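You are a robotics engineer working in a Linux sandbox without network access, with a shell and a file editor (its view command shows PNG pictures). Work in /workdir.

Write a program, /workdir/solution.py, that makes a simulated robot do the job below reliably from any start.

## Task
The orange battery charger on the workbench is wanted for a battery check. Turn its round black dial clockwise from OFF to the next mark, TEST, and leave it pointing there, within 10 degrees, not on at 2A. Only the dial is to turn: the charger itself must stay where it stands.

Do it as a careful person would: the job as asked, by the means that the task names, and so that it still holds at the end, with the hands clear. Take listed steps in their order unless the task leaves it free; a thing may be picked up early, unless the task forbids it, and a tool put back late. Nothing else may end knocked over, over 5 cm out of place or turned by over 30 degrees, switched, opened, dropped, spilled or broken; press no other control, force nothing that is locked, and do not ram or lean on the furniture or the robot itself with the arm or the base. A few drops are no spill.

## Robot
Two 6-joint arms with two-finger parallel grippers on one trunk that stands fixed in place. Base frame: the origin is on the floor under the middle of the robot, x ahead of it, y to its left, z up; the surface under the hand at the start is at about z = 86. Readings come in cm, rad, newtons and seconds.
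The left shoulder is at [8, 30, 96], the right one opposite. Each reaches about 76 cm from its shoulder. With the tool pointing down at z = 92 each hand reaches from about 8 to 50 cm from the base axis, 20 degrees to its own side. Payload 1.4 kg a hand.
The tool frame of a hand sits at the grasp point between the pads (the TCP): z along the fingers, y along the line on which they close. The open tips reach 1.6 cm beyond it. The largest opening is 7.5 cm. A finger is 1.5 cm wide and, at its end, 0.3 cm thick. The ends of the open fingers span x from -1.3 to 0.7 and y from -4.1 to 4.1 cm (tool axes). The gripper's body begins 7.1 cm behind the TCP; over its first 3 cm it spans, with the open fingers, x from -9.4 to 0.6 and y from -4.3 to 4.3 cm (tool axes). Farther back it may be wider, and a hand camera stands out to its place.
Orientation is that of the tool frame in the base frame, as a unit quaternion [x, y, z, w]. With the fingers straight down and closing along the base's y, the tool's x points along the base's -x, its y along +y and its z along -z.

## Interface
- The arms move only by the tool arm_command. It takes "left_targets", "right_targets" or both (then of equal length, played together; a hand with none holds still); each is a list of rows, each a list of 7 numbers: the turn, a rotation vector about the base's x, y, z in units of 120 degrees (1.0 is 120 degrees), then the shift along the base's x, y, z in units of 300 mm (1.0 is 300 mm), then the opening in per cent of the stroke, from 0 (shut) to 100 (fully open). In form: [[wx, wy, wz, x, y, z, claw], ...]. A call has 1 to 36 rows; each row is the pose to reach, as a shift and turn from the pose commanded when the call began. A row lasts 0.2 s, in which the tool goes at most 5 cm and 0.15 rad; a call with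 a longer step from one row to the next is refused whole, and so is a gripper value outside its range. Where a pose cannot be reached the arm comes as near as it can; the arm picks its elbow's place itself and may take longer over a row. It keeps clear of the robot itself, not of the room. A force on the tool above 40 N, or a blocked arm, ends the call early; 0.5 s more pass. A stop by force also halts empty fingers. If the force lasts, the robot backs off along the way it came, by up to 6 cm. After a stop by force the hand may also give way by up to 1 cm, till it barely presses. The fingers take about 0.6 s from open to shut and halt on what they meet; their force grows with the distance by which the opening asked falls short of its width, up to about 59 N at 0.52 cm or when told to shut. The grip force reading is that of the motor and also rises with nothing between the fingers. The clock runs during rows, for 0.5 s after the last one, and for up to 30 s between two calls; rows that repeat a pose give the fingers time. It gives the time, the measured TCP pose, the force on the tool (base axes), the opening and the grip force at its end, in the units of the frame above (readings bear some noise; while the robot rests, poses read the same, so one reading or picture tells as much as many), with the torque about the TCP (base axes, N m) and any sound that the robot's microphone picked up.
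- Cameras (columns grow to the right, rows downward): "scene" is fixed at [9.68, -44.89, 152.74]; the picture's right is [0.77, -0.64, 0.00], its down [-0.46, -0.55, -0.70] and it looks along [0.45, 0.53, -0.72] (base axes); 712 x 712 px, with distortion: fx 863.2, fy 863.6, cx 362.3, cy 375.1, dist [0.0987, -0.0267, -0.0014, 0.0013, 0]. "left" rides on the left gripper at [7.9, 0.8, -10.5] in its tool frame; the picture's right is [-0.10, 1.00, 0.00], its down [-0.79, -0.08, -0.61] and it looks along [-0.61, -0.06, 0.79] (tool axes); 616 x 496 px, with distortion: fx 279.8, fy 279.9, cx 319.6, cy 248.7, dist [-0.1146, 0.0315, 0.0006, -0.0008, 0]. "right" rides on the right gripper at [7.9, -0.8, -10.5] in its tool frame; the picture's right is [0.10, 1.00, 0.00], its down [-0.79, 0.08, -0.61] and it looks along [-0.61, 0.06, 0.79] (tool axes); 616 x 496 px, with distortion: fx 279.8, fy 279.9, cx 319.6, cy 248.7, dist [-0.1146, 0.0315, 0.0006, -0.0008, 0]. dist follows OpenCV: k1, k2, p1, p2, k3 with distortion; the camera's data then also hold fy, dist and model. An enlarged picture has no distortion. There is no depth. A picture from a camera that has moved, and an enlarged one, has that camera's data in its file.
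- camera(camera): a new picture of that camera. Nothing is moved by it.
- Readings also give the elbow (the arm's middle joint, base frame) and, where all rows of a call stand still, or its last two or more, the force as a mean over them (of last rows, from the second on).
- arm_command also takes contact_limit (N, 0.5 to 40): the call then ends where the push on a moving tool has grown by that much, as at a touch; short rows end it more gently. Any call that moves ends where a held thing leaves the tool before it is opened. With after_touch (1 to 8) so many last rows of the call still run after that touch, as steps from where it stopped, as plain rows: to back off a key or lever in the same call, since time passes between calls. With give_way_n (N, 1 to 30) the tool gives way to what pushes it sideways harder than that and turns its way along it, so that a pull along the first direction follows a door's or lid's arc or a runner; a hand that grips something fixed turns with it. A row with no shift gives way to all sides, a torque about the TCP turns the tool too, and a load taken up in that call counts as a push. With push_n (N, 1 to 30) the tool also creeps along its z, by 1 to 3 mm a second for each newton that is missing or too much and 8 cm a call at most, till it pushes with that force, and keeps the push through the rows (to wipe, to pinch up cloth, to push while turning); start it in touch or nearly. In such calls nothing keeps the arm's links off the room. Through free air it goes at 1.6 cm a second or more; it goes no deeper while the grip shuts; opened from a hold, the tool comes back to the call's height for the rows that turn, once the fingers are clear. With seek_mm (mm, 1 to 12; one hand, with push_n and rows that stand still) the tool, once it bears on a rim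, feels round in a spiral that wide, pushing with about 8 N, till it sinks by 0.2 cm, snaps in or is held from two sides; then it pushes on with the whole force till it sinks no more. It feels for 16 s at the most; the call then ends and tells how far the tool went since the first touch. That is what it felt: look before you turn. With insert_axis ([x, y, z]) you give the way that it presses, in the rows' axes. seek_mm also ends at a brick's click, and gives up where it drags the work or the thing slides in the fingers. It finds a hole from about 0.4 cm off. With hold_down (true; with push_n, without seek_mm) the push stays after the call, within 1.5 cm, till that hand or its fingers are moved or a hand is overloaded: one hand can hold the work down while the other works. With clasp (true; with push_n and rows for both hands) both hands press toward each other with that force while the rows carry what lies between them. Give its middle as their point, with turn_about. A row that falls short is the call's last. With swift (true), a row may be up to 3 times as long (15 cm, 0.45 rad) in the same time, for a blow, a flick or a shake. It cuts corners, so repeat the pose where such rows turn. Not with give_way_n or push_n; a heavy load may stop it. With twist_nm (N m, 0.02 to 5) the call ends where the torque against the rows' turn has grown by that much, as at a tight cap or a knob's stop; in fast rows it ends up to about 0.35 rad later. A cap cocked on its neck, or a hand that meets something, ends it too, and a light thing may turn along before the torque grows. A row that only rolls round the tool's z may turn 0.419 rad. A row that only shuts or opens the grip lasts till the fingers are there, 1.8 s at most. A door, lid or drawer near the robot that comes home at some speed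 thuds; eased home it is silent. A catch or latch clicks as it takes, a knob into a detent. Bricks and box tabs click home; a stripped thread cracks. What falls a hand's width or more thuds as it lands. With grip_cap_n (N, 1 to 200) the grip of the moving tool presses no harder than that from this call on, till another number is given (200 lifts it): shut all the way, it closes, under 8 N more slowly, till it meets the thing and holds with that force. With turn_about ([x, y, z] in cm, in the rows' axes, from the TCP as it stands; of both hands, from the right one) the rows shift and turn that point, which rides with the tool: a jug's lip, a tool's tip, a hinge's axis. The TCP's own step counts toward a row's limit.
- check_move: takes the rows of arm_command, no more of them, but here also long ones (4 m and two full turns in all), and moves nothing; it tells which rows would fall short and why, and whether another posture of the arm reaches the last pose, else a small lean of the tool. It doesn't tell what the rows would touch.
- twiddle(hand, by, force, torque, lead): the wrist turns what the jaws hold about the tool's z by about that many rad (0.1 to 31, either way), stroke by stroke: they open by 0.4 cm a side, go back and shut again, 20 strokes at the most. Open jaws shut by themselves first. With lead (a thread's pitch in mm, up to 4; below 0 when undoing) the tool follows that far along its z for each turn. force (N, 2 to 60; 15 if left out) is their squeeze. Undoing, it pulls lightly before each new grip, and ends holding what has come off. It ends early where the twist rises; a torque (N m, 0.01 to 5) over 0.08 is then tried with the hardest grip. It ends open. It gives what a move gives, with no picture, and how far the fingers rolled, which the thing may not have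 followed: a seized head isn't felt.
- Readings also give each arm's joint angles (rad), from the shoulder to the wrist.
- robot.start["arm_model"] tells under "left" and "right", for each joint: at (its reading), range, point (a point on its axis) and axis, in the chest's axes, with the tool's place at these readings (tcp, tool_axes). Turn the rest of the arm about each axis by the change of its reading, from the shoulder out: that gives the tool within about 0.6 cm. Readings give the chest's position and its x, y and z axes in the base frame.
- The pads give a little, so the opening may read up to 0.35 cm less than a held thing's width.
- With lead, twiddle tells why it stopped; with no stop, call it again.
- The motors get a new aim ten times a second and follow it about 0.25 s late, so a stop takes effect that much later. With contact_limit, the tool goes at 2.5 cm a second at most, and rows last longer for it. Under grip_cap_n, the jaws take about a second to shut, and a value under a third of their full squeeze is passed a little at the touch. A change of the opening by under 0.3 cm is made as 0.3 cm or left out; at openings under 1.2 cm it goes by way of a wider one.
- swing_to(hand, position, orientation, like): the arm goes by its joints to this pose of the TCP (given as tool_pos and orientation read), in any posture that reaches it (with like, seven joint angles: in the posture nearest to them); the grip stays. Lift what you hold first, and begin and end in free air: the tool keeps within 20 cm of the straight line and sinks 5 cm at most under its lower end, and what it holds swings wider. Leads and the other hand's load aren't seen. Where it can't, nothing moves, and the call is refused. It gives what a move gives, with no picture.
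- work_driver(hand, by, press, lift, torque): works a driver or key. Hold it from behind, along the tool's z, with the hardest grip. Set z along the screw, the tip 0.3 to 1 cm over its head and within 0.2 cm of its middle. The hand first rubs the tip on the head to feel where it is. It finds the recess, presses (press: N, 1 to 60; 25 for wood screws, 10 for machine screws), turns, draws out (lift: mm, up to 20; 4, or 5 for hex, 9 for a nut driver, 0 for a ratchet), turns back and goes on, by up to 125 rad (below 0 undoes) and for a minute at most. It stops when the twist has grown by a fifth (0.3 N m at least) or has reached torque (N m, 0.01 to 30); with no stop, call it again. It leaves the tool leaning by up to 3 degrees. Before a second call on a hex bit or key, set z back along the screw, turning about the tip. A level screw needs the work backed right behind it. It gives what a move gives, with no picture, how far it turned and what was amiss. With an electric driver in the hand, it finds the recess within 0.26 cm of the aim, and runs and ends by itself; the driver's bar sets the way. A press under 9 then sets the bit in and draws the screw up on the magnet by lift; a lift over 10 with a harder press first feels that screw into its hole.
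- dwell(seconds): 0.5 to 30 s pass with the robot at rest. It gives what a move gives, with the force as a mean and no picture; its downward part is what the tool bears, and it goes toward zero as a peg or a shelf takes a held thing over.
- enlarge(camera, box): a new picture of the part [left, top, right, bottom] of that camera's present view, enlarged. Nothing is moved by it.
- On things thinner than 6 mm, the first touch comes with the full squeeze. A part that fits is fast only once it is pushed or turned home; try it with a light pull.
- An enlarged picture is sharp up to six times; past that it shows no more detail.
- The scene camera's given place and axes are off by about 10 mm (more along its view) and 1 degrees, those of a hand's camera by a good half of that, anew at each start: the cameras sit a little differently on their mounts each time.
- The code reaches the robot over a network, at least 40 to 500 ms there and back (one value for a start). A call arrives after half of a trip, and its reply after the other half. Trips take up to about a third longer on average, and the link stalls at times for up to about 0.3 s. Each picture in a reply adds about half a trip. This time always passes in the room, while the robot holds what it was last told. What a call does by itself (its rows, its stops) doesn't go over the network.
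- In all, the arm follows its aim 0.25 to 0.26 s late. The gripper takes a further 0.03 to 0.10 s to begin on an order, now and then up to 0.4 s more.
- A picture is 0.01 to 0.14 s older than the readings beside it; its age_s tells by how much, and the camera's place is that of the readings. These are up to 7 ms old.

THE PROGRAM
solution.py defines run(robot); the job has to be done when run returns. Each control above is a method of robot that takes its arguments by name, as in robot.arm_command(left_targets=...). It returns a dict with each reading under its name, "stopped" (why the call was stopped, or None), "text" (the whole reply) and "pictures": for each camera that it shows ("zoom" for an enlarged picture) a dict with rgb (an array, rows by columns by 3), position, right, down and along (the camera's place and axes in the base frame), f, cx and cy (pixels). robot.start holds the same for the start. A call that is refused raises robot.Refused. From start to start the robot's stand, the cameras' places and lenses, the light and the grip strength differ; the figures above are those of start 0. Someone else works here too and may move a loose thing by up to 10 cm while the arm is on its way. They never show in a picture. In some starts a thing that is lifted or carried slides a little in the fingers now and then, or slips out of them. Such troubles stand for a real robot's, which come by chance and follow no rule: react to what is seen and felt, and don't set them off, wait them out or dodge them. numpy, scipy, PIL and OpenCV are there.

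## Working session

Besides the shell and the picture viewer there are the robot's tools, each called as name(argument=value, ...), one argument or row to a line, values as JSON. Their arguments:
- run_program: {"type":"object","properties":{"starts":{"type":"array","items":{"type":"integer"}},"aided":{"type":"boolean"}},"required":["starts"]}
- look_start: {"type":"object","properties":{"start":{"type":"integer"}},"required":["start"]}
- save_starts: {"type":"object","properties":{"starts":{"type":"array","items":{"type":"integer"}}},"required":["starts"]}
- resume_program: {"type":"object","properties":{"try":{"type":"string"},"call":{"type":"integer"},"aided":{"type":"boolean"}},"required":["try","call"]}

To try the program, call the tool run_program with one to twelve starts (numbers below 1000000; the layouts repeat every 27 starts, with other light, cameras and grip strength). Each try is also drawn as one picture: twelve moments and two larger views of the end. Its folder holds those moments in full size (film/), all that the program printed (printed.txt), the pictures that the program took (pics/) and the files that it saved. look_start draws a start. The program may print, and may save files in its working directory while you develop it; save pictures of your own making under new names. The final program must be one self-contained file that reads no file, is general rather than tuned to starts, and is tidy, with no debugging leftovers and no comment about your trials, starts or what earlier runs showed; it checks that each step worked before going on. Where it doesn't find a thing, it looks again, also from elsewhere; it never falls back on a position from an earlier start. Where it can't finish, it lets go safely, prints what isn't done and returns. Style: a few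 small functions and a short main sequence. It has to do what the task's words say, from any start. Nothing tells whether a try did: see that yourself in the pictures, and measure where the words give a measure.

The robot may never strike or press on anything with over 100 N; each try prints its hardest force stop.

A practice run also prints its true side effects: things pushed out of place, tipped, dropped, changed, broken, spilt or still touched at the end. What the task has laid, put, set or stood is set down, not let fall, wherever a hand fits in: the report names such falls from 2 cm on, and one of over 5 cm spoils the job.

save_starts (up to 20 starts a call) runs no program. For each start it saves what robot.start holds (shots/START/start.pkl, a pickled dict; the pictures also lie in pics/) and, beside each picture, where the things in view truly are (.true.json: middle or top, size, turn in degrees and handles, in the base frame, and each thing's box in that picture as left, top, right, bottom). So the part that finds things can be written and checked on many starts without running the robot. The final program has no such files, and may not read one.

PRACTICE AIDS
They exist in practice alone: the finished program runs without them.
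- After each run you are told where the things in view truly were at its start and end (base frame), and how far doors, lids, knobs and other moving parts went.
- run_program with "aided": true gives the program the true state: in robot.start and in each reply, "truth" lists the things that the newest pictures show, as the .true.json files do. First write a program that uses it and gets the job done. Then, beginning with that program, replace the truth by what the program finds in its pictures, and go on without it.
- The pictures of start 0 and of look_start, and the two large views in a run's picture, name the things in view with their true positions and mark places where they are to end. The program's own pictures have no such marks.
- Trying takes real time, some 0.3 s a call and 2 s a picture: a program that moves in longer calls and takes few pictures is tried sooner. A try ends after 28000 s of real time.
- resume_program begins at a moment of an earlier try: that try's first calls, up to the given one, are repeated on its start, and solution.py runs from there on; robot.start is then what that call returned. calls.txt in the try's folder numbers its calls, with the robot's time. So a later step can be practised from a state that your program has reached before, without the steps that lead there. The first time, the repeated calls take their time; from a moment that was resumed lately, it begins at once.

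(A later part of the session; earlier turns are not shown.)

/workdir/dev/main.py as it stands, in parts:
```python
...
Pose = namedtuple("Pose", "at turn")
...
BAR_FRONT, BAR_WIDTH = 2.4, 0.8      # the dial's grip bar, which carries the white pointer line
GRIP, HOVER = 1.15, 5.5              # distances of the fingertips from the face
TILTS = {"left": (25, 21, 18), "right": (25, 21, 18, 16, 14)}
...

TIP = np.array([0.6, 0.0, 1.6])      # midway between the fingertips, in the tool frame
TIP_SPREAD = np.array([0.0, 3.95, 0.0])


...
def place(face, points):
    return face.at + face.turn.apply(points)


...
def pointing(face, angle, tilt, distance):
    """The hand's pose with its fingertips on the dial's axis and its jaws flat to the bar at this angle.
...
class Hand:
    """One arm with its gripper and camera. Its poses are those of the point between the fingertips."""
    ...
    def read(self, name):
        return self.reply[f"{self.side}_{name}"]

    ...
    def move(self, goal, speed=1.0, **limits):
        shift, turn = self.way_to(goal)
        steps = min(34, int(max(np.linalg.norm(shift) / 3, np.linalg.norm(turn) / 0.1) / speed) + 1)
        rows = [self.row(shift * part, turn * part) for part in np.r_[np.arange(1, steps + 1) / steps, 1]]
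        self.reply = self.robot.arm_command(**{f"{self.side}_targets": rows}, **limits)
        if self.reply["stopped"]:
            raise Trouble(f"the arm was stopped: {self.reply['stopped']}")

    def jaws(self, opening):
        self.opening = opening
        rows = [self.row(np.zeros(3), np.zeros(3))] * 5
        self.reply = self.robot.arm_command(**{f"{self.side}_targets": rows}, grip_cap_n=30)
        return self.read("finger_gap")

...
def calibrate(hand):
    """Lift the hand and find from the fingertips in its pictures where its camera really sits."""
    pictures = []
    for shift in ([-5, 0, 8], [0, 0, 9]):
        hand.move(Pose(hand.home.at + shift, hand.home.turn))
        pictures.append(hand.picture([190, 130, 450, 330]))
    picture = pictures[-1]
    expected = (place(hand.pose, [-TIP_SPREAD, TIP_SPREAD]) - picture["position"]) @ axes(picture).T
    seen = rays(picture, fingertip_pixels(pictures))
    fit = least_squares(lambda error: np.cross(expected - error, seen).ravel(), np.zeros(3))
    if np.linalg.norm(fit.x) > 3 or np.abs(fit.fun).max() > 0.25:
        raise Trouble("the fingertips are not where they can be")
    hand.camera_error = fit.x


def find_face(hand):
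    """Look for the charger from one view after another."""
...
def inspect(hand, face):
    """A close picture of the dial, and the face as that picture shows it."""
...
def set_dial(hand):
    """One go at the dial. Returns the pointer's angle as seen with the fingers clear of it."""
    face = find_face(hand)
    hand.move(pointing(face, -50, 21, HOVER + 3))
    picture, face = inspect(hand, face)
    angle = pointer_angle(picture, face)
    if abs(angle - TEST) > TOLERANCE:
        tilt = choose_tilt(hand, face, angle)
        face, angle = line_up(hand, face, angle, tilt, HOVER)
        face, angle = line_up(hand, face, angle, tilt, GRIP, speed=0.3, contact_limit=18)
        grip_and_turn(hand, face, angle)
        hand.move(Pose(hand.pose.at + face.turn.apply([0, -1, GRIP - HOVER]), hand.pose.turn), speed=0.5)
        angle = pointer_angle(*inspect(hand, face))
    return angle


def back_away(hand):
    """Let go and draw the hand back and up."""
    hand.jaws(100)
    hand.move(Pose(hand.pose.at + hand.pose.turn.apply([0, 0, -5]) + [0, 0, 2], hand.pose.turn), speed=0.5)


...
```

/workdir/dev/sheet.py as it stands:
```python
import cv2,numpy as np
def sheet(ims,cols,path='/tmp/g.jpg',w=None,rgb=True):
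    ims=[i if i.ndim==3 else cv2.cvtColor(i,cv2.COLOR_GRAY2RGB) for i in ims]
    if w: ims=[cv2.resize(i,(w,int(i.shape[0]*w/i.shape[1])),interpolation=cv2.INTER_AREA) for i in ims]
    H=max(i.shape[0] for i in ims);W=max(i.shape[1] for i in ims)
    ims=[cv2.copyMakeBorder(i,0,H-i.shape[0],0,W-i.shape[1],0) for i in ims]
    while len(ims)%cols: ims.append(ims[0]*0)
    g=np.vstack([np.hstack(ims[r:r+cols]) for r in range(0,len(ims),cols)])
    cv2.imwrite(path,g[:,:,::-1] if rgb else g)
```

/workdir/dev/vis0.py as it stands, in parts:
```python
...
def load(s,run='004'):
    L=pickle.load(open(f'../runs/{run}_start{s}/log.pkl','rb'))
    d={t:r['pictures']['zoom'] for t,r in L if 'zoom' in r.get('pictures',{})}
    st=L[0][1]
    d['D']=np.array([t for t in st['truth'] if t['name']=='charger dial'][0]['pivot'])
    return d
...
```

run_program(
  starts=[2],
  aided=true,
)

```text
start 2: the program ran to its end; ended at 39 s after 32 calls; force stops 0; side effects: none; picture: runs/005_start2/film.png
truly, at the start (base frame, cm): charger dial middle [67.3, -0.1, 92.9], turned to -60.0 degrees (shut -60.0, open 60.0); black charger clamp middle [49.0, 28.6, 86.9], turned -90.0 degrees; red charger clamp middle [51.0, -13.4, 86.9], turned -90.0 degrees; black charger lead middle [60.2, 27.1, 86.4]; right workbench drawer middle [56.1, -35.5, 73.5], slid to 0.0 (shut 0.0, open 56.5); yellow bolt tub middle [62.0, -38.0, 88.8], turned -90.0 degrees; brake fluid test pen middle [63.5, 28.4, 87.0], turned -90.0 degrees; test pen key middle [63.5, 34.5, 88.0], slid to -0.0 (shut 0.0, open 0.2); relay tester key middle [65.8, 46.0, 89.0], slid to -0.0 (shut 0.0, open 0.2); bench vice jaw middle [30.5, -60.0, 93.0], slid to 0.0 (shut 0.0, open 8.0);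 brass hose union middle [71.0, 24.1, 87.2], turned -90.0 degrees; relay tester middle [69.0, 46.0, 87.9], turned -90.0 degrees; red charger lead middle [63.8, -4.4, 86.4]; breather valve middle [75.0, 32.1, 87.2], turned -90.0 degrees; car battery middle [75.0, -38.0, 97.0], turned -90.0 degrees; fuse tester key middle [65.8, 58.0, 89.0], slid to -0.0 (shut 0.0, open 0.2)
truly, at the end (base frame, cm): charger dial middle [67.4, -0.3, 92.9], turned to -19.8 degrees (shut -60.0, open 60.0); black charger clamp middle [49.0, 28.6, 86.9], turned -90.0 degrees; red charger clamp middle [51.0, -13.4, 86.9], turned -90.0 degrees; right workbench drawer middle [56.1, -35.5, 73.5], slid to 0.0 (shut 0.0, open 56.5); yellow bolt tub middle [62.0, -38.0, 88.8], turned -90.0 degrees; black charger lead middle [60.2, 27.0, 86.4]; test pen key middle [63.5, 34.5, 88.0], slid to -0.0 (shut 0.0, open 0.2); brake fluid test pen middle [63.5, 28.4, 87.0], turned -90.0 degrees; bench vice jaw middle [30.5, -60.0, 93.0], slid to 0.0 (shut 0.0, open 8.0); relay tester key middle [65.8, 46.0, 89.0], slid to -0.0 (shut 0.0, open 0.2); middle workbench drawer middle [56.1, 15.0, 73.5], slid to 0.0 (shut 0.0, open 56.5); brass hose union middle [71.0, 24.1, 87.2], turned -90.0 degrees; red charger lead middle [63.8, -4.5, 86.4]; relay tester middle [69.0, 46.0, 87.9], turned -90.0 degrees; car battery middle [75.0, -38.0, 97.0], turned -90.0 degrees; breather valve middle [75.0, 32.1, 87.2], turned -90.0 degrees
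truly, parts that move: charger dial turns from -60 (shut) to 60 (open) degrees: -60 at the start, -60 to -19.8 on the way, -19.8 at the end; right workbench drawer slides from 0 (shut) to 565 (open) mm: 0 at the start, 0 to 0 on the way, 0 at the end; test pen key slides from 0 (shut) to 2 (open) mm: -0 at the start, -0 to -0 on the way, -0 at the end; relay tester key slides from 0 (shut) to 2 (open) mm: -0 at the start, -0 to -0 on the way, -0 at the end; bench vice jaw slides from 0 (shut) to 80 (open) mm: 0 at the start, 0 to 0 on the way, 0 at the end; fuse tester key slides from 0 (shut) to 2 (open) mm: -0 at the start, -0 to -0 on the way, -0 at the end; bath start key slides from 0 (shut) to 2 (open) mm: -0 at the start, -0 to -0 on the way, -0 at the end; middle workbench drawer slides from 0 (shut) to 565 (open) mm: 0 at the start, 0 to 0 on the way, 0 at the end
The pointer is +0.0 degrees from TEST.
```

```bash
cd /workdir; cat runs/005_start2/dev.txt
```

```text
1.6 l n5 d[-5.  0.  8.] w[0. 0. 0.] p[34.63, 30.27, 96.09] F[-0.8, 0.2, -2.2] T[-0.02, -0.02, -0.01] gap 7.49 0.1 elb 1.637   DIAL -60.0 [68.2, -0.1, 92.9]
3.0 l n3 d[5.07 0.03 1.49] w[-0.  -0.8 -0. ] p[39.71, 30.37, 98.12] F[-6.2, 0.3, -2.5] T[-0.01, -0.02, 0.0] gap 7.49 0.2 elb 1.321   DIAL -60.0 [68.2, -0.1, 92.9]
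      camera error [-0.41  0.7  -0.71]
6.1 l n12 d[  7.2  -22.37   7.2 ] w[ -0.36 -58.85  -0.34] p[46.89, 7.94, 105.82] F[-0.5, 0.4, 1.0] T[-0.01, 0.03, -0.01] gap 7.49 0.0 elb 1.693   DIAL -60.0 [68.2, -0.1, 92.9] yaw -90.0
9.2 l n10 d[ 11.76  -7.19 -13.3 ] w[-49.4   -6.46   4.46] p[58.41, 0.97, 91.86] F[-4.7, 2.3, 0.9] T[0.1, 0.09, 0.04] gap 7.49 0.1 elb 1.864   DIAL -60.0 [68.2, -0.1, 92.9] yaw -90.0
      face [68.95 -0.03 92.01] [-0.1  2.3 -1.2] tip in face [ 0.06  1.32 -9.26] roll,tilt,side [-49.1  20.7  -0.6]
      pointer -59.5
   check every row is in reach
10.9 l n4 d[3.9  0.19 1.03] w[-10.72   2.31  -3.43] p[62.44, 0.97, 93.3] F[-3.6, 2.0, 1.4] T[0.04, -0.06, 0.04] gap 7.49 0.0 elb 1.684   DIAL -60.0 [68.2, -0.1, 92.9] yaw -90.0
      face [68.85  0.07 92.14] [-0.1  2.  -1. ] tip in face [ 0.28 -0.34 -5.26] roll,tilt,side [-59.9  24.9   0.4]
      pointer -60.0
12.2 l n2 d[-0.24  0.28 -0.32] w[0.04 0.38 0.08] p[62.48, 1.07, 93.32] F[-0.7, -0.4, 1.5] T[0.01, 0.03, 0.03] gap 7.49 0.0 elb 1.684   DIAL -60.0 [68.2, -0.1, 92.9] yaw -90.0
      face [68.83  0.1  92.14] [ 0.   2.  -0.9] tip in face [ 0.19 -0.36 -5.21] roll,tilt,side [-59.9  24.9   0.5]
      pointer -60.0
13.3 l n2 d[-0.3   0.19 -0.34] w[0.11 0.39 0.16] p[62.2, 1.2, 92.76] F[0.9, -1.4, -0.6] T[0.02, -0.01, 0.03] gap 7.49 0.0 elb 1.702   DIAL -60.0 [68.2, -0.1, 92.9] yaw -90.0
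      face [68.84  0.07 92.17] [-0.   1.8 -1.2] tip in face [ 0.06  0.24 -5.48] roll,tilt,side [-60.3  25.   -0.6]
      pointer -59.25
16.1 l n6 d[ 4.33 -0.03  0.11] w[ 0.75 -0.44 -0.31] p[66.31, 1.17, 93.13] F[-5.5, 2.4, 0.9] T[-0.08, -0.02, 0.05] gap 7.49 0.1 elb 1.466   DIAL -60.0 [68.2, -0.1, 92.9] yaw -90.0
      face [68.82  0.2  92.28] [-0.   2.1 -1.1] tip in face [ 0.13 -0.14 -1.36] roll,tilt,side [-59.7  24.8   0.2]
      pointer -60.75
17.3 l n2 d[ 0.21  0.14 -0.16] w[-1.    0.27 -0.07] p[66.44, 1.48, 92.7] F[-7.4, 1.2, 1.0] T[0.05, 0.01, 0.05] gap 7.49 0.0 elb 1.463   DIAL -60.0 [68.2, -0.1, 92.9] yaw -90.0
      face [68.82  0.19 92.32] [-0.1  2.1 -1.1] tip in face [-0.18  0.32 -1.23] roll,tilt,side [-60.2  25.2  -0.2]
      pointer -61.0
18.5 l n2 d[ 0.08 -0.17  0.29] w[-0.91 -0.29  0.13] p[66.55, 1.34, 92.98] F[-4.9, 1.4, 1.2] T[0.06, -0.03, -0.01] gap 7.49 0.0 elb 1.456   DIAL -60.0 [68.2, -0.1, 92.9] yaw -90.0
      face [68.79  0.14 92.32] [-0.1  1.8 -1.3] tip in face [-0.09  0.02 -1.1 ] roll,tilt,side [-60.9  25.2  -0.5]
      pointer -59.25
23.5 l n5 d[0. 0. 0.] w[0. 0. 0.] p[66.35, 1.08, 93.06] F[-6.2, 3.4, 1.8] T[0.27, 0.01, 0.1] gap 0.91 28.1 elb 1.456   DIAL -60.0 [68.4, -0.3, 92.9] yaw -89.0
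      face [68.93 -0.12 92.3 ] [-0.   1.8 -0.6] tip in face [-0.07 -0.08 -1.46] roll,tilt,side [-60.1  26.8   1.1]
28.1 l n19 d[ 0.01 -0.73  0.6 ] w[40.57 -0.4  -1.26] p[66.4, 0.58, 93.68] F[-9.1, 4.4, 0.0] T[-0.04, -0.05, -0.04] gap 0.89 27.1 elb 1.093  heard: click  DIAL -21.4 [68.4, -0.3, 92.9] yaw -89.0
      face [68.98  0.04 92.38] [-0.2  1.9 -0. ] tip in face [-0.08 -0.06 -1.45] roll,tilt,side [-20.3  26.3   0.8]
30.8 l n5 d[0. 0. 0.] w[0. 0. 0.] p[66.38, 0.55, 93.71] F[-0.1, 0.4, -0.2] T[-0.03, 0.01, 0.04] gap 7.46 0.0 elb 1.094   DIAL -19.8 [68.4, -0.3, 92.9] yaw -89.0
32.3 l n4 d[-4.32  0.1   1.14] w[0. 0. 0.] p[62.42, 0.9, 93.58] F[10.0, -5.0, 0.3] T[0.07, 0.11, -0.06] gap 7.46 0.1 elb 1.363   DIAL -19.8 [68.4, -0.3, 92.9] yaw -89.0
      face [68.87 -0.16 92.3 ] [-0.3  1.8 -0.1] tip in face [-0.59  0.09 -5.33] roll,tilt,side [-19.8  26.7   0.6]
      pointer -20.0
34.1 l n5 d[0. 0. 0.] w[0. 0. 0.] p[62.35, 0.92, 93.43] F[5.4, -3.3, -0.1] T[0.07, 0.04, -0.03] gap 7.46 0.0 elb 1.368   DIAL -19.8 [68.4, -0.3, 92.9] yaw -89.0
35.9 l n6 d[-4.39  0.82  4.24] w[0. 0. 0.] p[58.23, 1.56, 98.07] F[4.2, -1.6, -0.1] T[0.0, -0.07, -0.05] gap 7.46 0.0 elb 1.531   DIAL -19.8 [68.4, -0.3, 92.9] yaw -89.0
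39.1 l n13 d[-18.53  28.74   0.51] w[ 19.17  61.65 -10.89] p[39.49, 30.04, 99.2] F[-1.6, -1.2, -0.1] T[-0.04, -0.03, 0.01] gap 7.46 0.1 elb 1.276   DIAL -19.8 [68.4, -0.3, 92.9]
```

View /workdir/runs/005_start2/film.png

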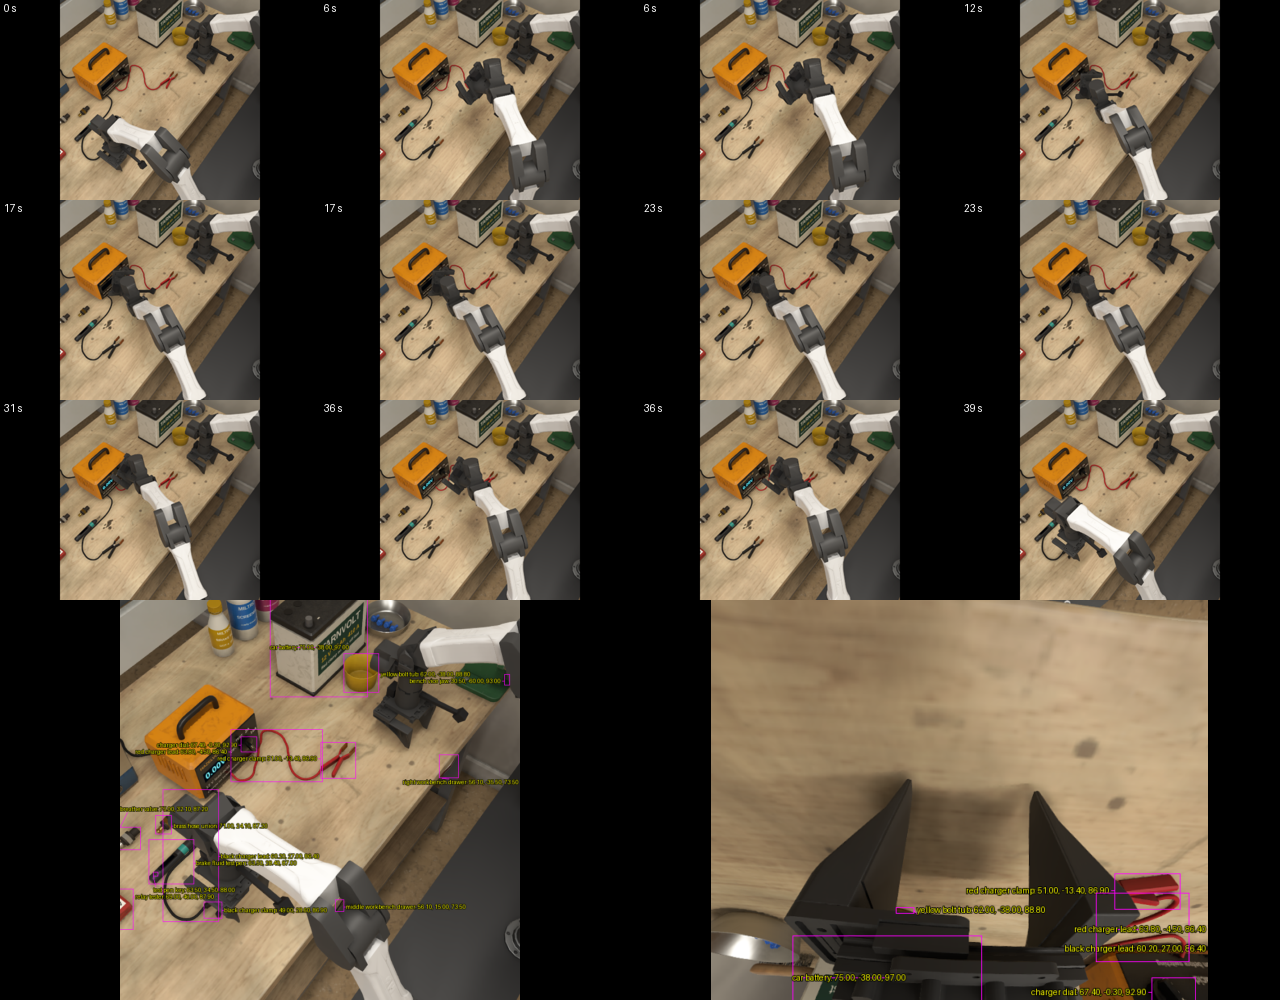

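```bash
cd /workdir; ls runs/005_start2/pics runs/005_start2/film; cat runs/005_start2/calls.txt | cut -c1-120; cd dev; python - <<'E'
import pickle,numpy as np
from sheet import sheet
st,L=pickle.load(open('../runs/005_start2/log.pkl','rb'))
z=[r['pictures']['zoom']['rgb'] for n,k,r in L if n=='enlarge']
print(len(z))
sheet(z[-4:],2)
for n,k,r in L:
    if n=='arm_command':
        print(r['time_s'],list(r.get('pictures',{})),[ (t['centre'],t['yaw']) for t in r.get('truth',[]) if t['name']=='battery charger'], r['left_joint angles'])
E
```

```text
runs/005_start2/film:
00_0s.png
01_6s.png
02_6s.png
03_12s.png
04_17s.png
05_17s.png
06_23s.png
07_23s.png
08_31s.png
09_36s.png
10_36s.png
11_39s.png

runs/005_start2/pics:
000_left.json
000_left.png
000_right.json
000_right.png
000_scene.json
000_scene.png
002_zoom.json
002_zoom.png
004_zoom.json
004_zoom.png
007_zoom.json
007_zoom.png
008_zoom.json
008_zoom.png
010_zoom.json
010_zoom.png
013_zoom.json
013_zoom.png
016_zoom.json
016_zoom.png
018_zoom.json
018_zoom.png
020_zoom.json
020_zoom.png
023_zoom.json
023_zoom.png
025_zoom.json
025_zoom.png
028_zoom.json
028_zoom.png
030_zoom.json
030_zoom.png
034_zoom.json
034_zoom.png
1 1.6 s arm_command
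2 1.7 s enlarge
3 3.0 s arm_command
4 3.0 s enlarge
5 6.1 s arm_command
6 6.2 s enlarge
7 6.3 s enlarge
8 9.2 s arm_command
9 9.3 s enlarge
10 9.6 s check_move
11 10.9 s arm_command
12 11.1 s enlarge
13 12.2 s arm_command
14 12.2 s enlarge
15 13.3 s arm_command
16 13.4 s enlarge
17 16.1 s arm_command
18 16.1 s enlarge
19 17.3 s arm_command
20 17.4 s enlarge
21 18.5 s arm_command
22 18.6 s enlarge
23 23.5 s arm_command
24 23.6 s enlarge
25 28.1 s arm_command
26 28.2 s enlarge
27 30.8 s arm_command
28 32.3 s arm_command
29 32.4 s enlarge
30 34.1 s arm_command
31 35.9 s arm_command
32 39.1 s arm_command
14
1.6 [] [] [-0.003, 0.237, 0.0, 1.637, 1.281, 1.58, -0.003]
3.0 [] [] [-0.007, 0.41, 0.0, 1.321, 1.391, 1.58, -0.003]
6.1 [] [([75.9, 5.0, 95.2], -90.0)] [0.651, 0.112, 0.0, 1.693, 0.398, 2.112, 0.372]
9.2 [] [([75.9, 5.0, 95.2], -90.0)] [0.501, 0.639, 0.0, 1.864, -0.646, 1.77, 0.96]
10.9 [] [([75.9, 5.0, 95.2], -90.0)] [0.415, 0.742, 0.0, 1.684, -0.618, 1.581, 1.103]
12.2 [] [([75.9, 5.0, 95.2], -90.0)] [0.414, 0.742, 0.0, 1.684, -0.62, 1.58, 1.103]
13.3 [] [([75.9, 5.0, 95.2], -90.0)] [0.414, 0.742, 0.0, 1.702, -0.623, 1.58, 1.108]
16.1 [] [([75.9, 5.0, 95.2], -90.0)] [0.382, 0.859, 0.0, 1.466, -0.51, 1.552, 1.093]
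17.3 [] [([75.9, 5.0, 95.2], -90.0)] [0.374, 0.869, 0.0, 1.463, -0.51, 1.534, 1.1]
18.5 [] [([75.9, 5.0, 95.2], -90.0)] [0.375, 0.869, 0.0, 1.456, -0.51, 1.536, 1.107]
23.5 [] [([76.0, 4.9, 95.2], -89.0)] [0.374, 0.869, 0.0, 1.456, -0.517, 1.51, 1.096]
28.1 [] [([76.0, 4.9, 95.2], -89.0)] [0.485, 0.897, 0.0, 1.093, 0.052, 1.834, 0.543]
30.8 [] [([76.0, 4.9, 95.2], -89.0)] [0.485, 0.897, 0.0, 1.094, 0.052, 1.833, 0.543]
32.3 [] [([76.0, 4.9, 95.2], -89.0)] [0.518, 0.744, 0.0, 1.363, -0.051, 1.868, 0.552]
34.1 [] [([76.0, 4.9, 95.2], -89.0)] [0.518, 0.742, 0.0, 1.368, -0.051, 1.869, 0.552]
35.9 [] [([76.0, 4.9, 95.2], -89.0)] [0.55, 0.536, 0.0, 1.531, -0.019, 1.897, 0.567]
39.1 [] [] [0.003, 0.412, 0.0, 1.276, 1.443, 1.583, 0.003]
```

View /tmp/g.jpg

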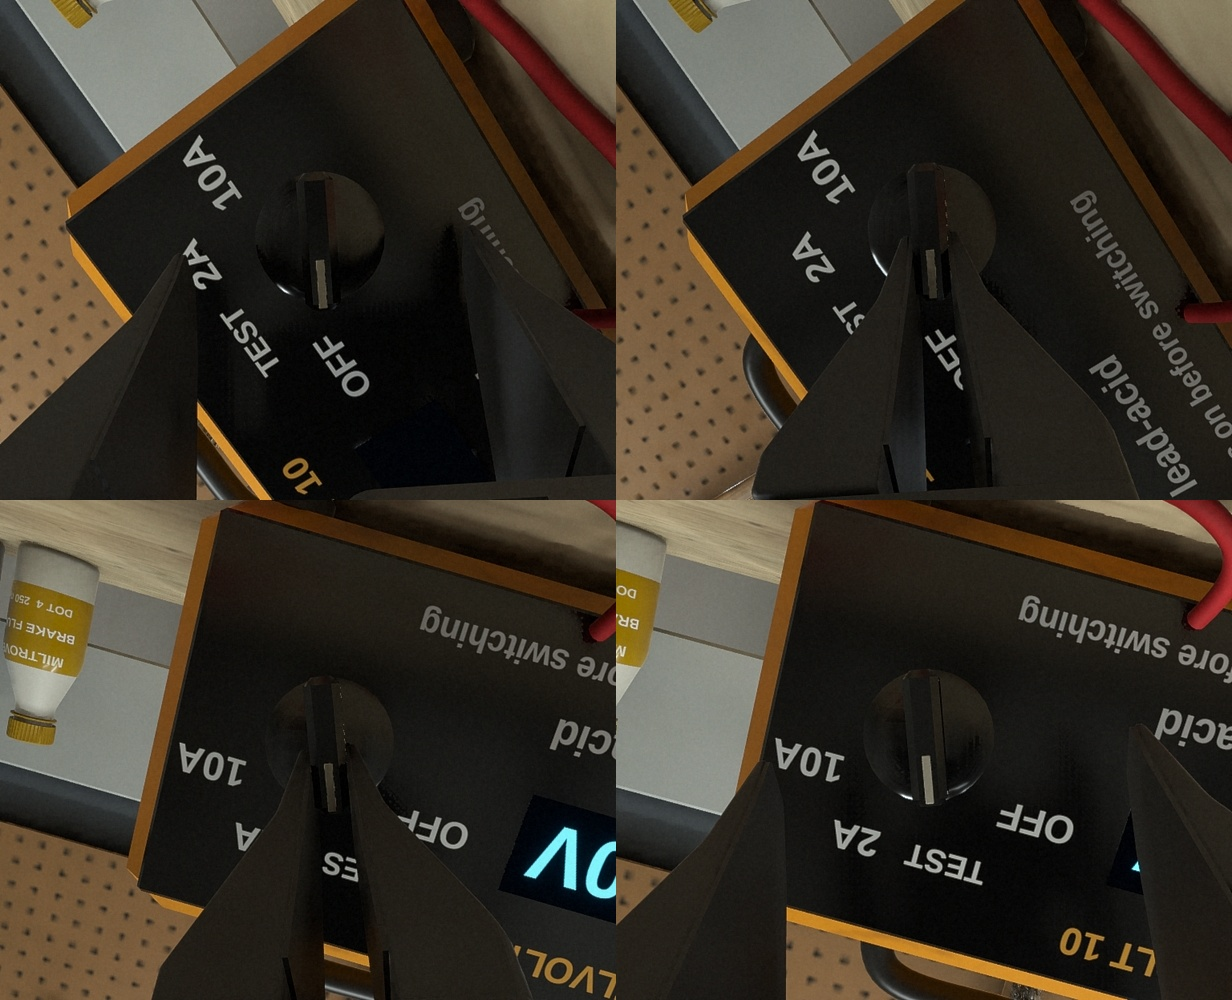

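```bash
cd /workdir; cat > dev/exp1.py <<'E'


def run(robot):
    hand = Hand(robot, "left")
    calibrate(hand)
    face = find_face(hand)
    hand.move(pointing(face, -50, 21, HOVER + 3))
    picture, face = inspect(hand, face)
    hand.jaws(0)
    for tilt in (25, 12, 0):
        for dist in (5, 1.5, -0.2, -0.4, 4):
            spot = Pose(place(face, [2.5, 2.0, 0]), face.turn) if False else Pose(place(face, [1.5, -5.0, 0]), face.turn)
            hand.move(pointing(spot, -60, tilt, dist), speed=0.3)
            if dist < 2:
                picture, face = inspect(hand, face)
    back_away(hand)
E
cat dev/main.py dev/exp1.py dev/hooks.py > solution.py
```

```text
(no output)
```

run_program(
  starts=[2,13],
  aided=true,
)

```text
start 2: the program ran to its end; ended at 45 s after 36 calls; force stops 0; side effects: none; picture: runs/006_start2/film.png
truly, at the start (base frame, cm): charger dial middle [67.3, -0.1, 92.9], turned to -60.0 degrees (shut -60.0, open 60.0); black charger clamp middle [49.0, 28.6, 86.9], turned -90.0 degrees; red charger clamp middle [51.0, -13.4, 86.9], turned -90.0 degrees; black charger lead middle [60.2, 27.1, 86.4]; right workbench drawer middle [56.1, -35.5, 73.5], slid to 0.0 (shut 0.0, open 56.5); yellow bolt tub middle [62.0, -38.0, 88.8], turned -90.0 degrees; brake fluid test pen middle [63.5, 28.4, 87.0], turned -90.0 degrees; test pen key middle [63.5, 34.5, 88.0], slid to -0.0 (shut 0.0, open 0.2); relay tester key middle [65.8, 46.0, 89.0], slid to -0.0 (shut 0.0, open 0.2); bench vice jaw middle [30.5, -60.0, 93.0], slid to 0.0 (shut 0.0, open 8.0); brass hose union middle [71.0, 24.1, 87.2], turned -90.0 degrees; relay tester middle [69.0, 46.0, 87.9], turned -90.0 degrees; red charger lead middle [63.8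, -4.4, 86.4]; breather valve middle [75.0, 32.1, 87.2], turned -90.0 degrees; car battery middle [75.0, -38.0, 97.0], turned -90.0 degrees; fuse tester key middle [65.8, 58.0, 89.0], slid to -0.0 (shut 0.0, open 0.2)
truly, at the end (base frame, cm): charger dial middle [67.9, -1.0, 92.9], turned to -60.0 degrees (shut -60.0, open 60.0); red charger lead middle [63.8, -5.1, 86.4]; red charger clamp middle [51.0, -13.4, 86.9], turned -90.0 degrees; battery charger middle [76.3, 4.6, 95.2], turned -87.0 degrees; right workbench drawer middle [56.1, -35.5, 73.5], slid to 0.0 (shut 0.0, open 56.5); yellow bolt tub middle [62.0, -38.0, 88.8], turned -90.0 degrees; middle workbench drawer middle [56.1, 15.0, 73.5], slid to 0.0 (shut 0.0, open 56.5); brass hose union middle [71.0, 24.1, 87.2], turned -90.0 degrees; black charger lead middle [60.2, 26.3, 86.4]; bench vice jaw middle [30.5, -60.0, 93.0], slid to 0.0 (shut 0.0, open 8.0); brake fluid test pen middle [63.5, 28.4, 87.0], turned -90.0 degrees; black charger clamp middle [49.0, 28.6, 86.9], turned -91.0 degrees; car battery middle [75.0, -38.0, 97.0], turned -90.0 degrees; bath start key middle [84.7, 25.0, 89.2], slid to -0.0 (shut 0.0, open 0.2); test pen key middle [63.5, 34.5, 88.0], slid to -0.0 (shut 0.0, open 0.2); breather valve middle [75.0, 32.1, 87.2], turned -90.0 degrees
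truly, parts that move: charger dial turns from -60 (shut) to 60 (open) degrees: -60 at the start, -60 to -60 on the way, -60 at the end; right workbench drawer slides from 0 (shut) to 565 (open) mm: 0 at the start, 0 to 0 on the way, 0 at the end; test pen key slides from 0 (shut) to 2 (open) mm: -0 at the start, -0 to -0 on the way, -0 at the end; relay tester key slides from 0 (shut) to 2 (open) mm: -0 at the start, -0 to -0 on the way, -0 at the end; bench vice jaw slides from 0 (shut) to 80 (open) mm: 0 at the start, 0 to 0 on the way, 0 at the end; fuse tester key slides from 0 (shut) to 2 (open) mm: -0 at the start, -0 to -0 on the way, -0 at the end; bath start key slides from 0 (shut) to 2 (open) mm: -0 at the start, -0 to -0 on the way, -0 at the end; middle workbench drawer slides from 0 (shut) to 565 (open) mm: 0 at the start, 0 to 0 on the way, 0 at the end

start 13: the program ran to its end; ended at 43 s after 36 calls; force stops 0; side effects: none; picture: runs/006_start13/film.png
truly, at the start (base frame, cm): charger dial middle [67.3, -0.1, 92.9], turned to -60.0 degrees (shut -60.0, open 60.0); black charger clamp middle [49.0, 28.6, 86.9], turned -90.0 degrees; black charger lead middle [60.2, 27.1, 86.4]; red charger clamp middle [51.0, -13.4, 86.9], turned -90.0 degrees; yellow bolt tub middle [62.0, -38.0, 88.8], turned -90.0 degrees; brake fluid test pen middle [63.5, 28.4, 87.0], turned -90.0 degrees; test pen key middle [63.5, 34.5, 88.0], slid to -0.0 (shut 0.0, open 0.2); relay tester key middle [65.8, 46.0, 89.0], slid to -0.0 (shut 0.0, open 0.2); brass hose union middle [71.0, 24.1, 87.2], turned -90.0 degrees; relay tester middle [69.0, 46.0, 87.9], turned -90.0 degrees; breather valve middle [75.0, 32.1, 87.2], turned -90.0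 degrees; red charger lead middle [63.8, -4.4, 86.4]; car battery middle [75.0, -38.0, 97.0], turned -90.0 degrees; fuse tester key middle [65.8, 58.0, 89.0], slid to -0.0 (shut 0.0, open 0.2); fuse tester middle [69.0, 58.0, 87.9], turned -90.0 degrees; steel bolt dish middle [69.0, -60.0, 87.7], turned -90.0 degrees
truly, at the end (base frame, cm): charger dial middle [68.4, -1.6, 92.9], turned to -60.0 degrees (shut -60.0, open 60.0); red charger lead middle [63.8, -5.6, 86.4]; red charger clamp middle [51.0, -13.4, 86.9], turned -90.0 degrees; battery charger middle [76.5, 4.3, 95.2], turned -84.0 degrees; yellow bolt tub middle [62.0, -38.0, 88.8], turned -90.0 degrees; black charger lead middle [60.4, 25.7, 86.4]; brass hose union middle [71.0, 24.1, 87.2], turned -90.0 degrees; brake fluid test pen middle [63.5, 28.4, 87.0], turned -90.0 degrees; black charger clamp middle [49.0, 28.6, 86.9], turned -94.0 degrees; car battery middle [75.0, -38.0, 97.0], turned -90.0 degrees; bath start key middle [84.7, 25.0, 89.2], slid to -0.0 (shut 0.0, open 0.2); test pen key middle [63.5, 34.5, 88.0], slid to -0.0 (shut 0.0, open 0.2); breather valve middle [75.0, 32.1, 87.2], turned -90.0 degrees; battery charger cord middle [95.5, 12.5, 88.2]; steel bolt dish middle [69.0, -60.0, 87.7], turned -90.0 degrees; blue wing bolt middle [70.1, -59.5, 87.1], turned -90.0 degrees
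truly, parts that move: charger dial turns from -60 (shut) to 60 (open) degrees: -60 at the start, -60 to -60 on the way, -60 at the end; test pen key slides from 0 (shut) to 2 (open) mm: -0 at the start, -0 to -0 on the way, -0 at the end; relay tester key slides from 0 (shut) to 2 (open) mm: -0 at the start, -0 to -0 on the way, -0 at the end; fuse tester key slides from 0 (shut) to 2 (open) mm: -0 at the start, -0 to -0 on the way, -0 at the end; bath start key slides from 0 (shut) to 2 (open) mm: -0 at the start, -0 to -0 on the way, -0 at the end
```

```bash
cd /workdir; for s in 2 13; do grep -v pointer runs/006_start$s/dev.txt | tail -27 | sed -e 's/ w\[[^]]*\]//' -e 's/ T\[[^]]*\]//' -e 's/gap.*DIAL -60.0//' ; grep camera runs/006_start$s/dev.txt; echo; done
```

```text
13.8 l n5 d[0. 0. 0.] p[58.52, 0.92, 92.17] F[-1.3, 1.5, 1.3]  [68.2, -0.1, 92.9] yaw -90.0
16.4 l n10 d[ 4.46 -1.23  5.68] p[62.98, -0.47, 98.25] F[-5.4, 1.7, 0.4]  [68.2, -0.1, 92.9] yaw -90.0
18.0 l n5 d[ 3.5   0.08 -0.54] p[66.55, -0.5, 97.7] F[-9.8, 3.3, -0.2]  [68.2, -0.1, 92.9] yaw -90.0
      face [68.74  0.23 92.28] [-0.1  1.9 -1.4] tip in face [ 1.86 -4.74 -1.16] roll,tilt,side [-60.5  25.4  -0.1]
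19.5 l n3 d[1.36 0.31 0.22] p[67.23, -0.51, 97.85] F[-12.5, 5.3, 0.8]  [68.3, -0.1, 92.9] yaw -90.0
      face [68.83  0.27 92.29] [-0.1  1.7 -0.9] tip in face [ 1.9  -4.86 -0.61] roll,tilt,side [-60.2  27.3  -0.8]
20.9 l n3 d[0.97 0.35 0.07] p[67.47, -0.84, 97.75] F[-16.0, 4.5, 1.8]  [68.4, -0.3, 92.9] yaw -89.0
      face [69.06  0.17 92.31] [-0.1  1.7 -0. ] tip in face [ 2.13 -4.75 -0.63] roll,tilt,side [-59.7  28.2   0.4]
22.8 l n5 d[-3.43  0.58  0.32] p[65.66, 0.97, 96.86] F[6.6, -2.6, -0.8]  [68.4, -0.3, 92.9] yaw -89.0
24.8 l n7 d[-2.87 -1.49  1.1 ] p[62.87, -0.65, 97.94] F[4.9, -2.8, -1.0]  [68.4, -0.3, 92.9] yaw -89.0
26.4 l n5 d[ 3.42  0.13 -0.09] p[65.88, -0.49, 99.34] F[-5.8, 1.5, 0.8]  [68.4, -0.3, 92.9] yaw -89.0
      face [69.06 -0.03 92.18] [ 0.1  1.8 -0.4] tip in face [ 1.24 -6.65 -1.93] roll,tilt,side [-60.7  10.4   0.7]
28.2 l n5 d[ 2.11 -0.25 -1.66] p[67.65, -1.05, 98.04] F[-13.0, 4.8, 2.3]  [68.5, -0.4, 92.9] yaw -89.0
      face [69.18 -0.08 92.22] [ 0.1  1.8 -0. ] tip in face [ 1.78 -5.32 -0.29] roll,tilt,side [-60.   12.7   0.6]
29.5 l n2 d[ 0.67  0.25 -0.34] p[68.03, -1.47, 97.99] F[-13.9, 4.9, 2.6]  [68.8, -0.8, 92.9] yaw -87.0
      face [69.56 -0.35 92.23] [0.1 1.8 1.7] tip in face [ 1.93 -5.27 -0.34] roll,tilt,side [-59.8  14.5   1.9]
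31.6 l n6 d[-3.72  0.24 -0.14] p[65.31, -0.25, 95.84] F[5.4, -2.2, -0.8]  [68.8, -0.8, 92.9] yaw -87.0
33.8 l n8 d[-2.15 -1.29  1.88] p[63.22, -1.59, 98.23] F[3.0, -0.6, -0.3]  [68.8, -0.8, 92.9] yaw -87.0
35.4 l n5 d[ 3.43  0.15 -0.61] p[66.24, -1.54, 98.56] F[-4.9, 2.8, 0.9]  [68.8, -0.8, 92.9] yaw -87.0
      face [69.63 -0.58 92.22] [0.2 1.7 1.4] tip in face [ 1.35 -5.97 -1.99] roll,tilt,side [-60.7  -1.2   0.3]
37.1 l n4 d[ 2.17 -0.07 -1.  ] p[68.26, -1.59, 97.75] F[-13.5, 6.1, 1.0]  [68.8, -0.8, 92.9] yaw -87.0
      face [69.67 -0.52 92.26] [0.2 1.7 1.4] tip in face [ 1.53 -5.14  0.01] roll,tilt,side [-59.5  -0.1  -0. ]
38.4 l n2 d[ 0.39  0.04 -0.16] p[68.41, -1.76, 97.72] F[-18.6, 9.3, 3.1]  [68.9, -0.9, 92.9] yaw -87.0
      face [69.81 -0.64 92.24] [0.2 1.7 2. ] tip in face [ 1.58 -5.15 -0.  ] roll,tilt,side [-59.8   0.6   0.5]
40.5 l n6 d[-4.01 -0.07 -0.03] p[65.2, -1.43, 95.95] F[5.4, -2.4, -1.8]  [68.9, -0.9, 92.9] yaw -87.0
43.1 l n5 d[0. 0. 0.] p[65.2, -1.37, 95.83] F[0.1, -0.3, -0.2]  [68.9, -0.9, 92.9] yaw -87.0
44.7 l n5 d[-4.99 -0.14  2.28] p[60.31, -1.66, 98.02] F[4.4, -2.4, -1.0]  [68.9, -0.9, 92.9] yaw -87.0
      camera error [-0.41  0.71 -0.71]

13.5 l n5 d[0. 0. 0.] p[58.39, -0.1, 94.5] F[-3.2, 1.1, 0.9]  [68.2, -0.1, 92.9] yaw -90.0
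15.9 l n9 d[ 3.21 -0.72  5.31] p[61.63, -0.75, 100.12] F[-4.7, 2.2, -0.6]  [68.2, -0.1, 92.9] yaw -90.0
17.5 l n5 d[ 3.47 -0.09 -0.23] p[65.04, -0.85, 99.87] F[-5.7, 1.8, 0.5]  [68.2, -0.1, 92.9] yaw -90.0
      face [68.03 -0.49 94.18] [-1.  -2.  -0.7] tip in face [ 1.56 -5.16 -1.59] roll,tilt,side [-60.5  25.2  -0.5]
19.0 l n4 d[ 1.8   0.03 -0.11] p[66.18, -1.13, 99.85] F[-12.4, 4.9, 1.9]  [68.3, -0.2, 92.9] yaw -90.0
      face [68.16 -0.49 94.09] [-0.9 -2.   0. ] tip in face [ 1.83 -5.18 -0.64] roll,tilt,side [-60.5  27.5  -0.4]
20.3 l n3 d[ 0.99  0.29 -0.18] p[66.58, -1.79, 99.65] F[-14.5, 5.1, 2.4]  [68.6, -0.6, 92.9] yaw -88.0
      face [68.54 -0.82 94.05] [-0.9 -2.   1.9] tip in face [ 2.14 -5.03 -0.69] roll,tilt,side [-59.6  29.1   1.6]
22.1 l n5 d[-3.41  0.44 -0.16] p[64.82, 0.09, 98.13] F[2.2, -0.7, -0.5]  [68.6, -0.6, 92.9] yaw -88.0
24.1 l n7 d[-2.88 -1.74  1.17] p[61.86, -1.91, 99.12] F[5.0, -3.6, -1.8]  [68.6, -0.6, 92.9] yaw -88.0
25.8 l n6 d[3.57 0.37 0.3 ] p[65.13, -1.55, 101.05] F[-5.3, 2.2, 1.1]  [68.6, -0.6, 92.9] yaw -88.0
      face [68.31 -1.   94.22] [-1.2 -1.7  1.6] tip in face [ 1.4  -6.52 -1.53] roll,tilt,side [-60.5  10.4   1.7]
27.3 l n4 d[ 1.8  -0.07 -1.4 ] p[66.5, -1.89, 99.96] F[-14.2, 7.0, 2.0]  [68.7, -0.8, 92.9] yaw -87.0
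      face [68.42 -1.06 94.1 ] [-1.2 -1.7  2. ] tip in face [ 1.7  -5.44 -0.35] roll,tilt,side [-59.5  12.7   0.4]
28.5 l n2 d[ 0.75  0.2  -0.42] p[66.84, -2.34, 99.96] F[-15.5, 5.7, 1.9]  [69.0, -1.2, 92.9] yaw -86.0
      face [68.75 -1.37 94.07] [-1.2 -1.6  3.9] tip in face [ 1.84 -5.48 -0.41] roll,tilt,side [-59.7  14.5   2.1]
30.4 l n6 d[-3.63  0.01 -0.57] p[64.31, -1.33, 96.94] F[5.6, -2.6, -0.9]  [69.0, -1.2, 92.9] yaw -86.0
32.8 l n9 d[-2.23 -1.36  2.27] p[61.98, -2.65, 99.97] F[-0.7, 0.5, -0.2]  [69.0, -1.2, 92.9] yaw -86.0
34.5 l n6 d[ 3.59  0.2  -0.67] p[65.29, -2.55, 100.24] F[-4.5, 3.3, 0.9]  [69.0, -1.2, 92.9] yaw -86.0
      face [68.54 -1.51 94.11] [-1.5 -1.3  3.7] tip in face [ 1.51 -5.91 -1.56] roll,tilt,side [-60.3  -0.9   0.8]
36.1 l n4 d[ 1.79  0.11 -0.84] p[66.85, -2.38, 99.61] F[-14.3, 7.1, 0.8]  [69.1, -1.2, 92.9] yaw -86.0
      face [68.6  -1.54 94.07] [-1.5 -1.4  3.8] tip in face [ 1.39 -5.26 -0.07] roll,tilt,side [-59.8  -0.1  -0.1]
37.4 l n2 d[ 0.48 -0.08 -0.25] p[67.15, -2.76, 99.59] F[-19.7, 8.9, 3.1]  [69.4, -1.5, 92.9] yaw -84.0
      face [68.9  -1.82 94.  ] [-1.5 -1.3  5.1] tip in face [ 1.49 -5.3  -0.12] roll,tilt,side [-59.9   1.1   0.7]
39.3 l n6 d[-3.86 -0.41 -0.38] p[64.13, -2.82, 97.1] F[4.7, -3.2, -2.1]  [69.4, -1.5, 92.9] yaw -84.0
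41.3 l n5 d[0. 0. 0.] p[64.08, -2.69, 97.07] F[2.3, -1.1, -2.1]  [69.4, -1.5, 92.9] yaw -84.0
42.8 l n5 d[-4.98 -0.42  2.03] p[59.2, -3.16, 99.22] F[3.1, -2.9, -2.0]  [69.4, -1.5, 92.9] yaw -84.0
      camera error [-0.63  0.13 -0.82]
```

```bash
cd /workdir; python - <<'E'
s=open('dev/main.py').read()
s=s.replace('''TIP = np.array([0.6, 0.0, 1.6])      # midway between the fingertips, in the tool frame
TIP_SPREAD = np.array([0.0, 3.95, 0.0])
''','''TIP = np.array([0.0, 0.0, 1.6])      # midway between the fingers' ends, in the tool frame
TIP_CORNERS = np.array([[0.6, -3.95, 0.0], [0.6, 3.95, 0.0]])  # from there to the open tips that the camera sees
''').replace("place(hand.pose, [-TIP_SPREAD, TIP_SPREAD])","place(hand.pose, TIP_CORNERS)")
s=s.replace("GRIP, HOVER = 1.15, 5.5 ","GRIP, HOVER = 1.45, 5.5 ").replace("grip_cap_n=30","grip_cap_n=45")
s=s.replace("[0, -1, GRIP - HOVER]","[0, -2, GRIP - HOVER]")
open('dev/main.py','w').write(s)
E
cat dev/main.py dev/hooks.py > solution.py
```

```text
(no output)
```

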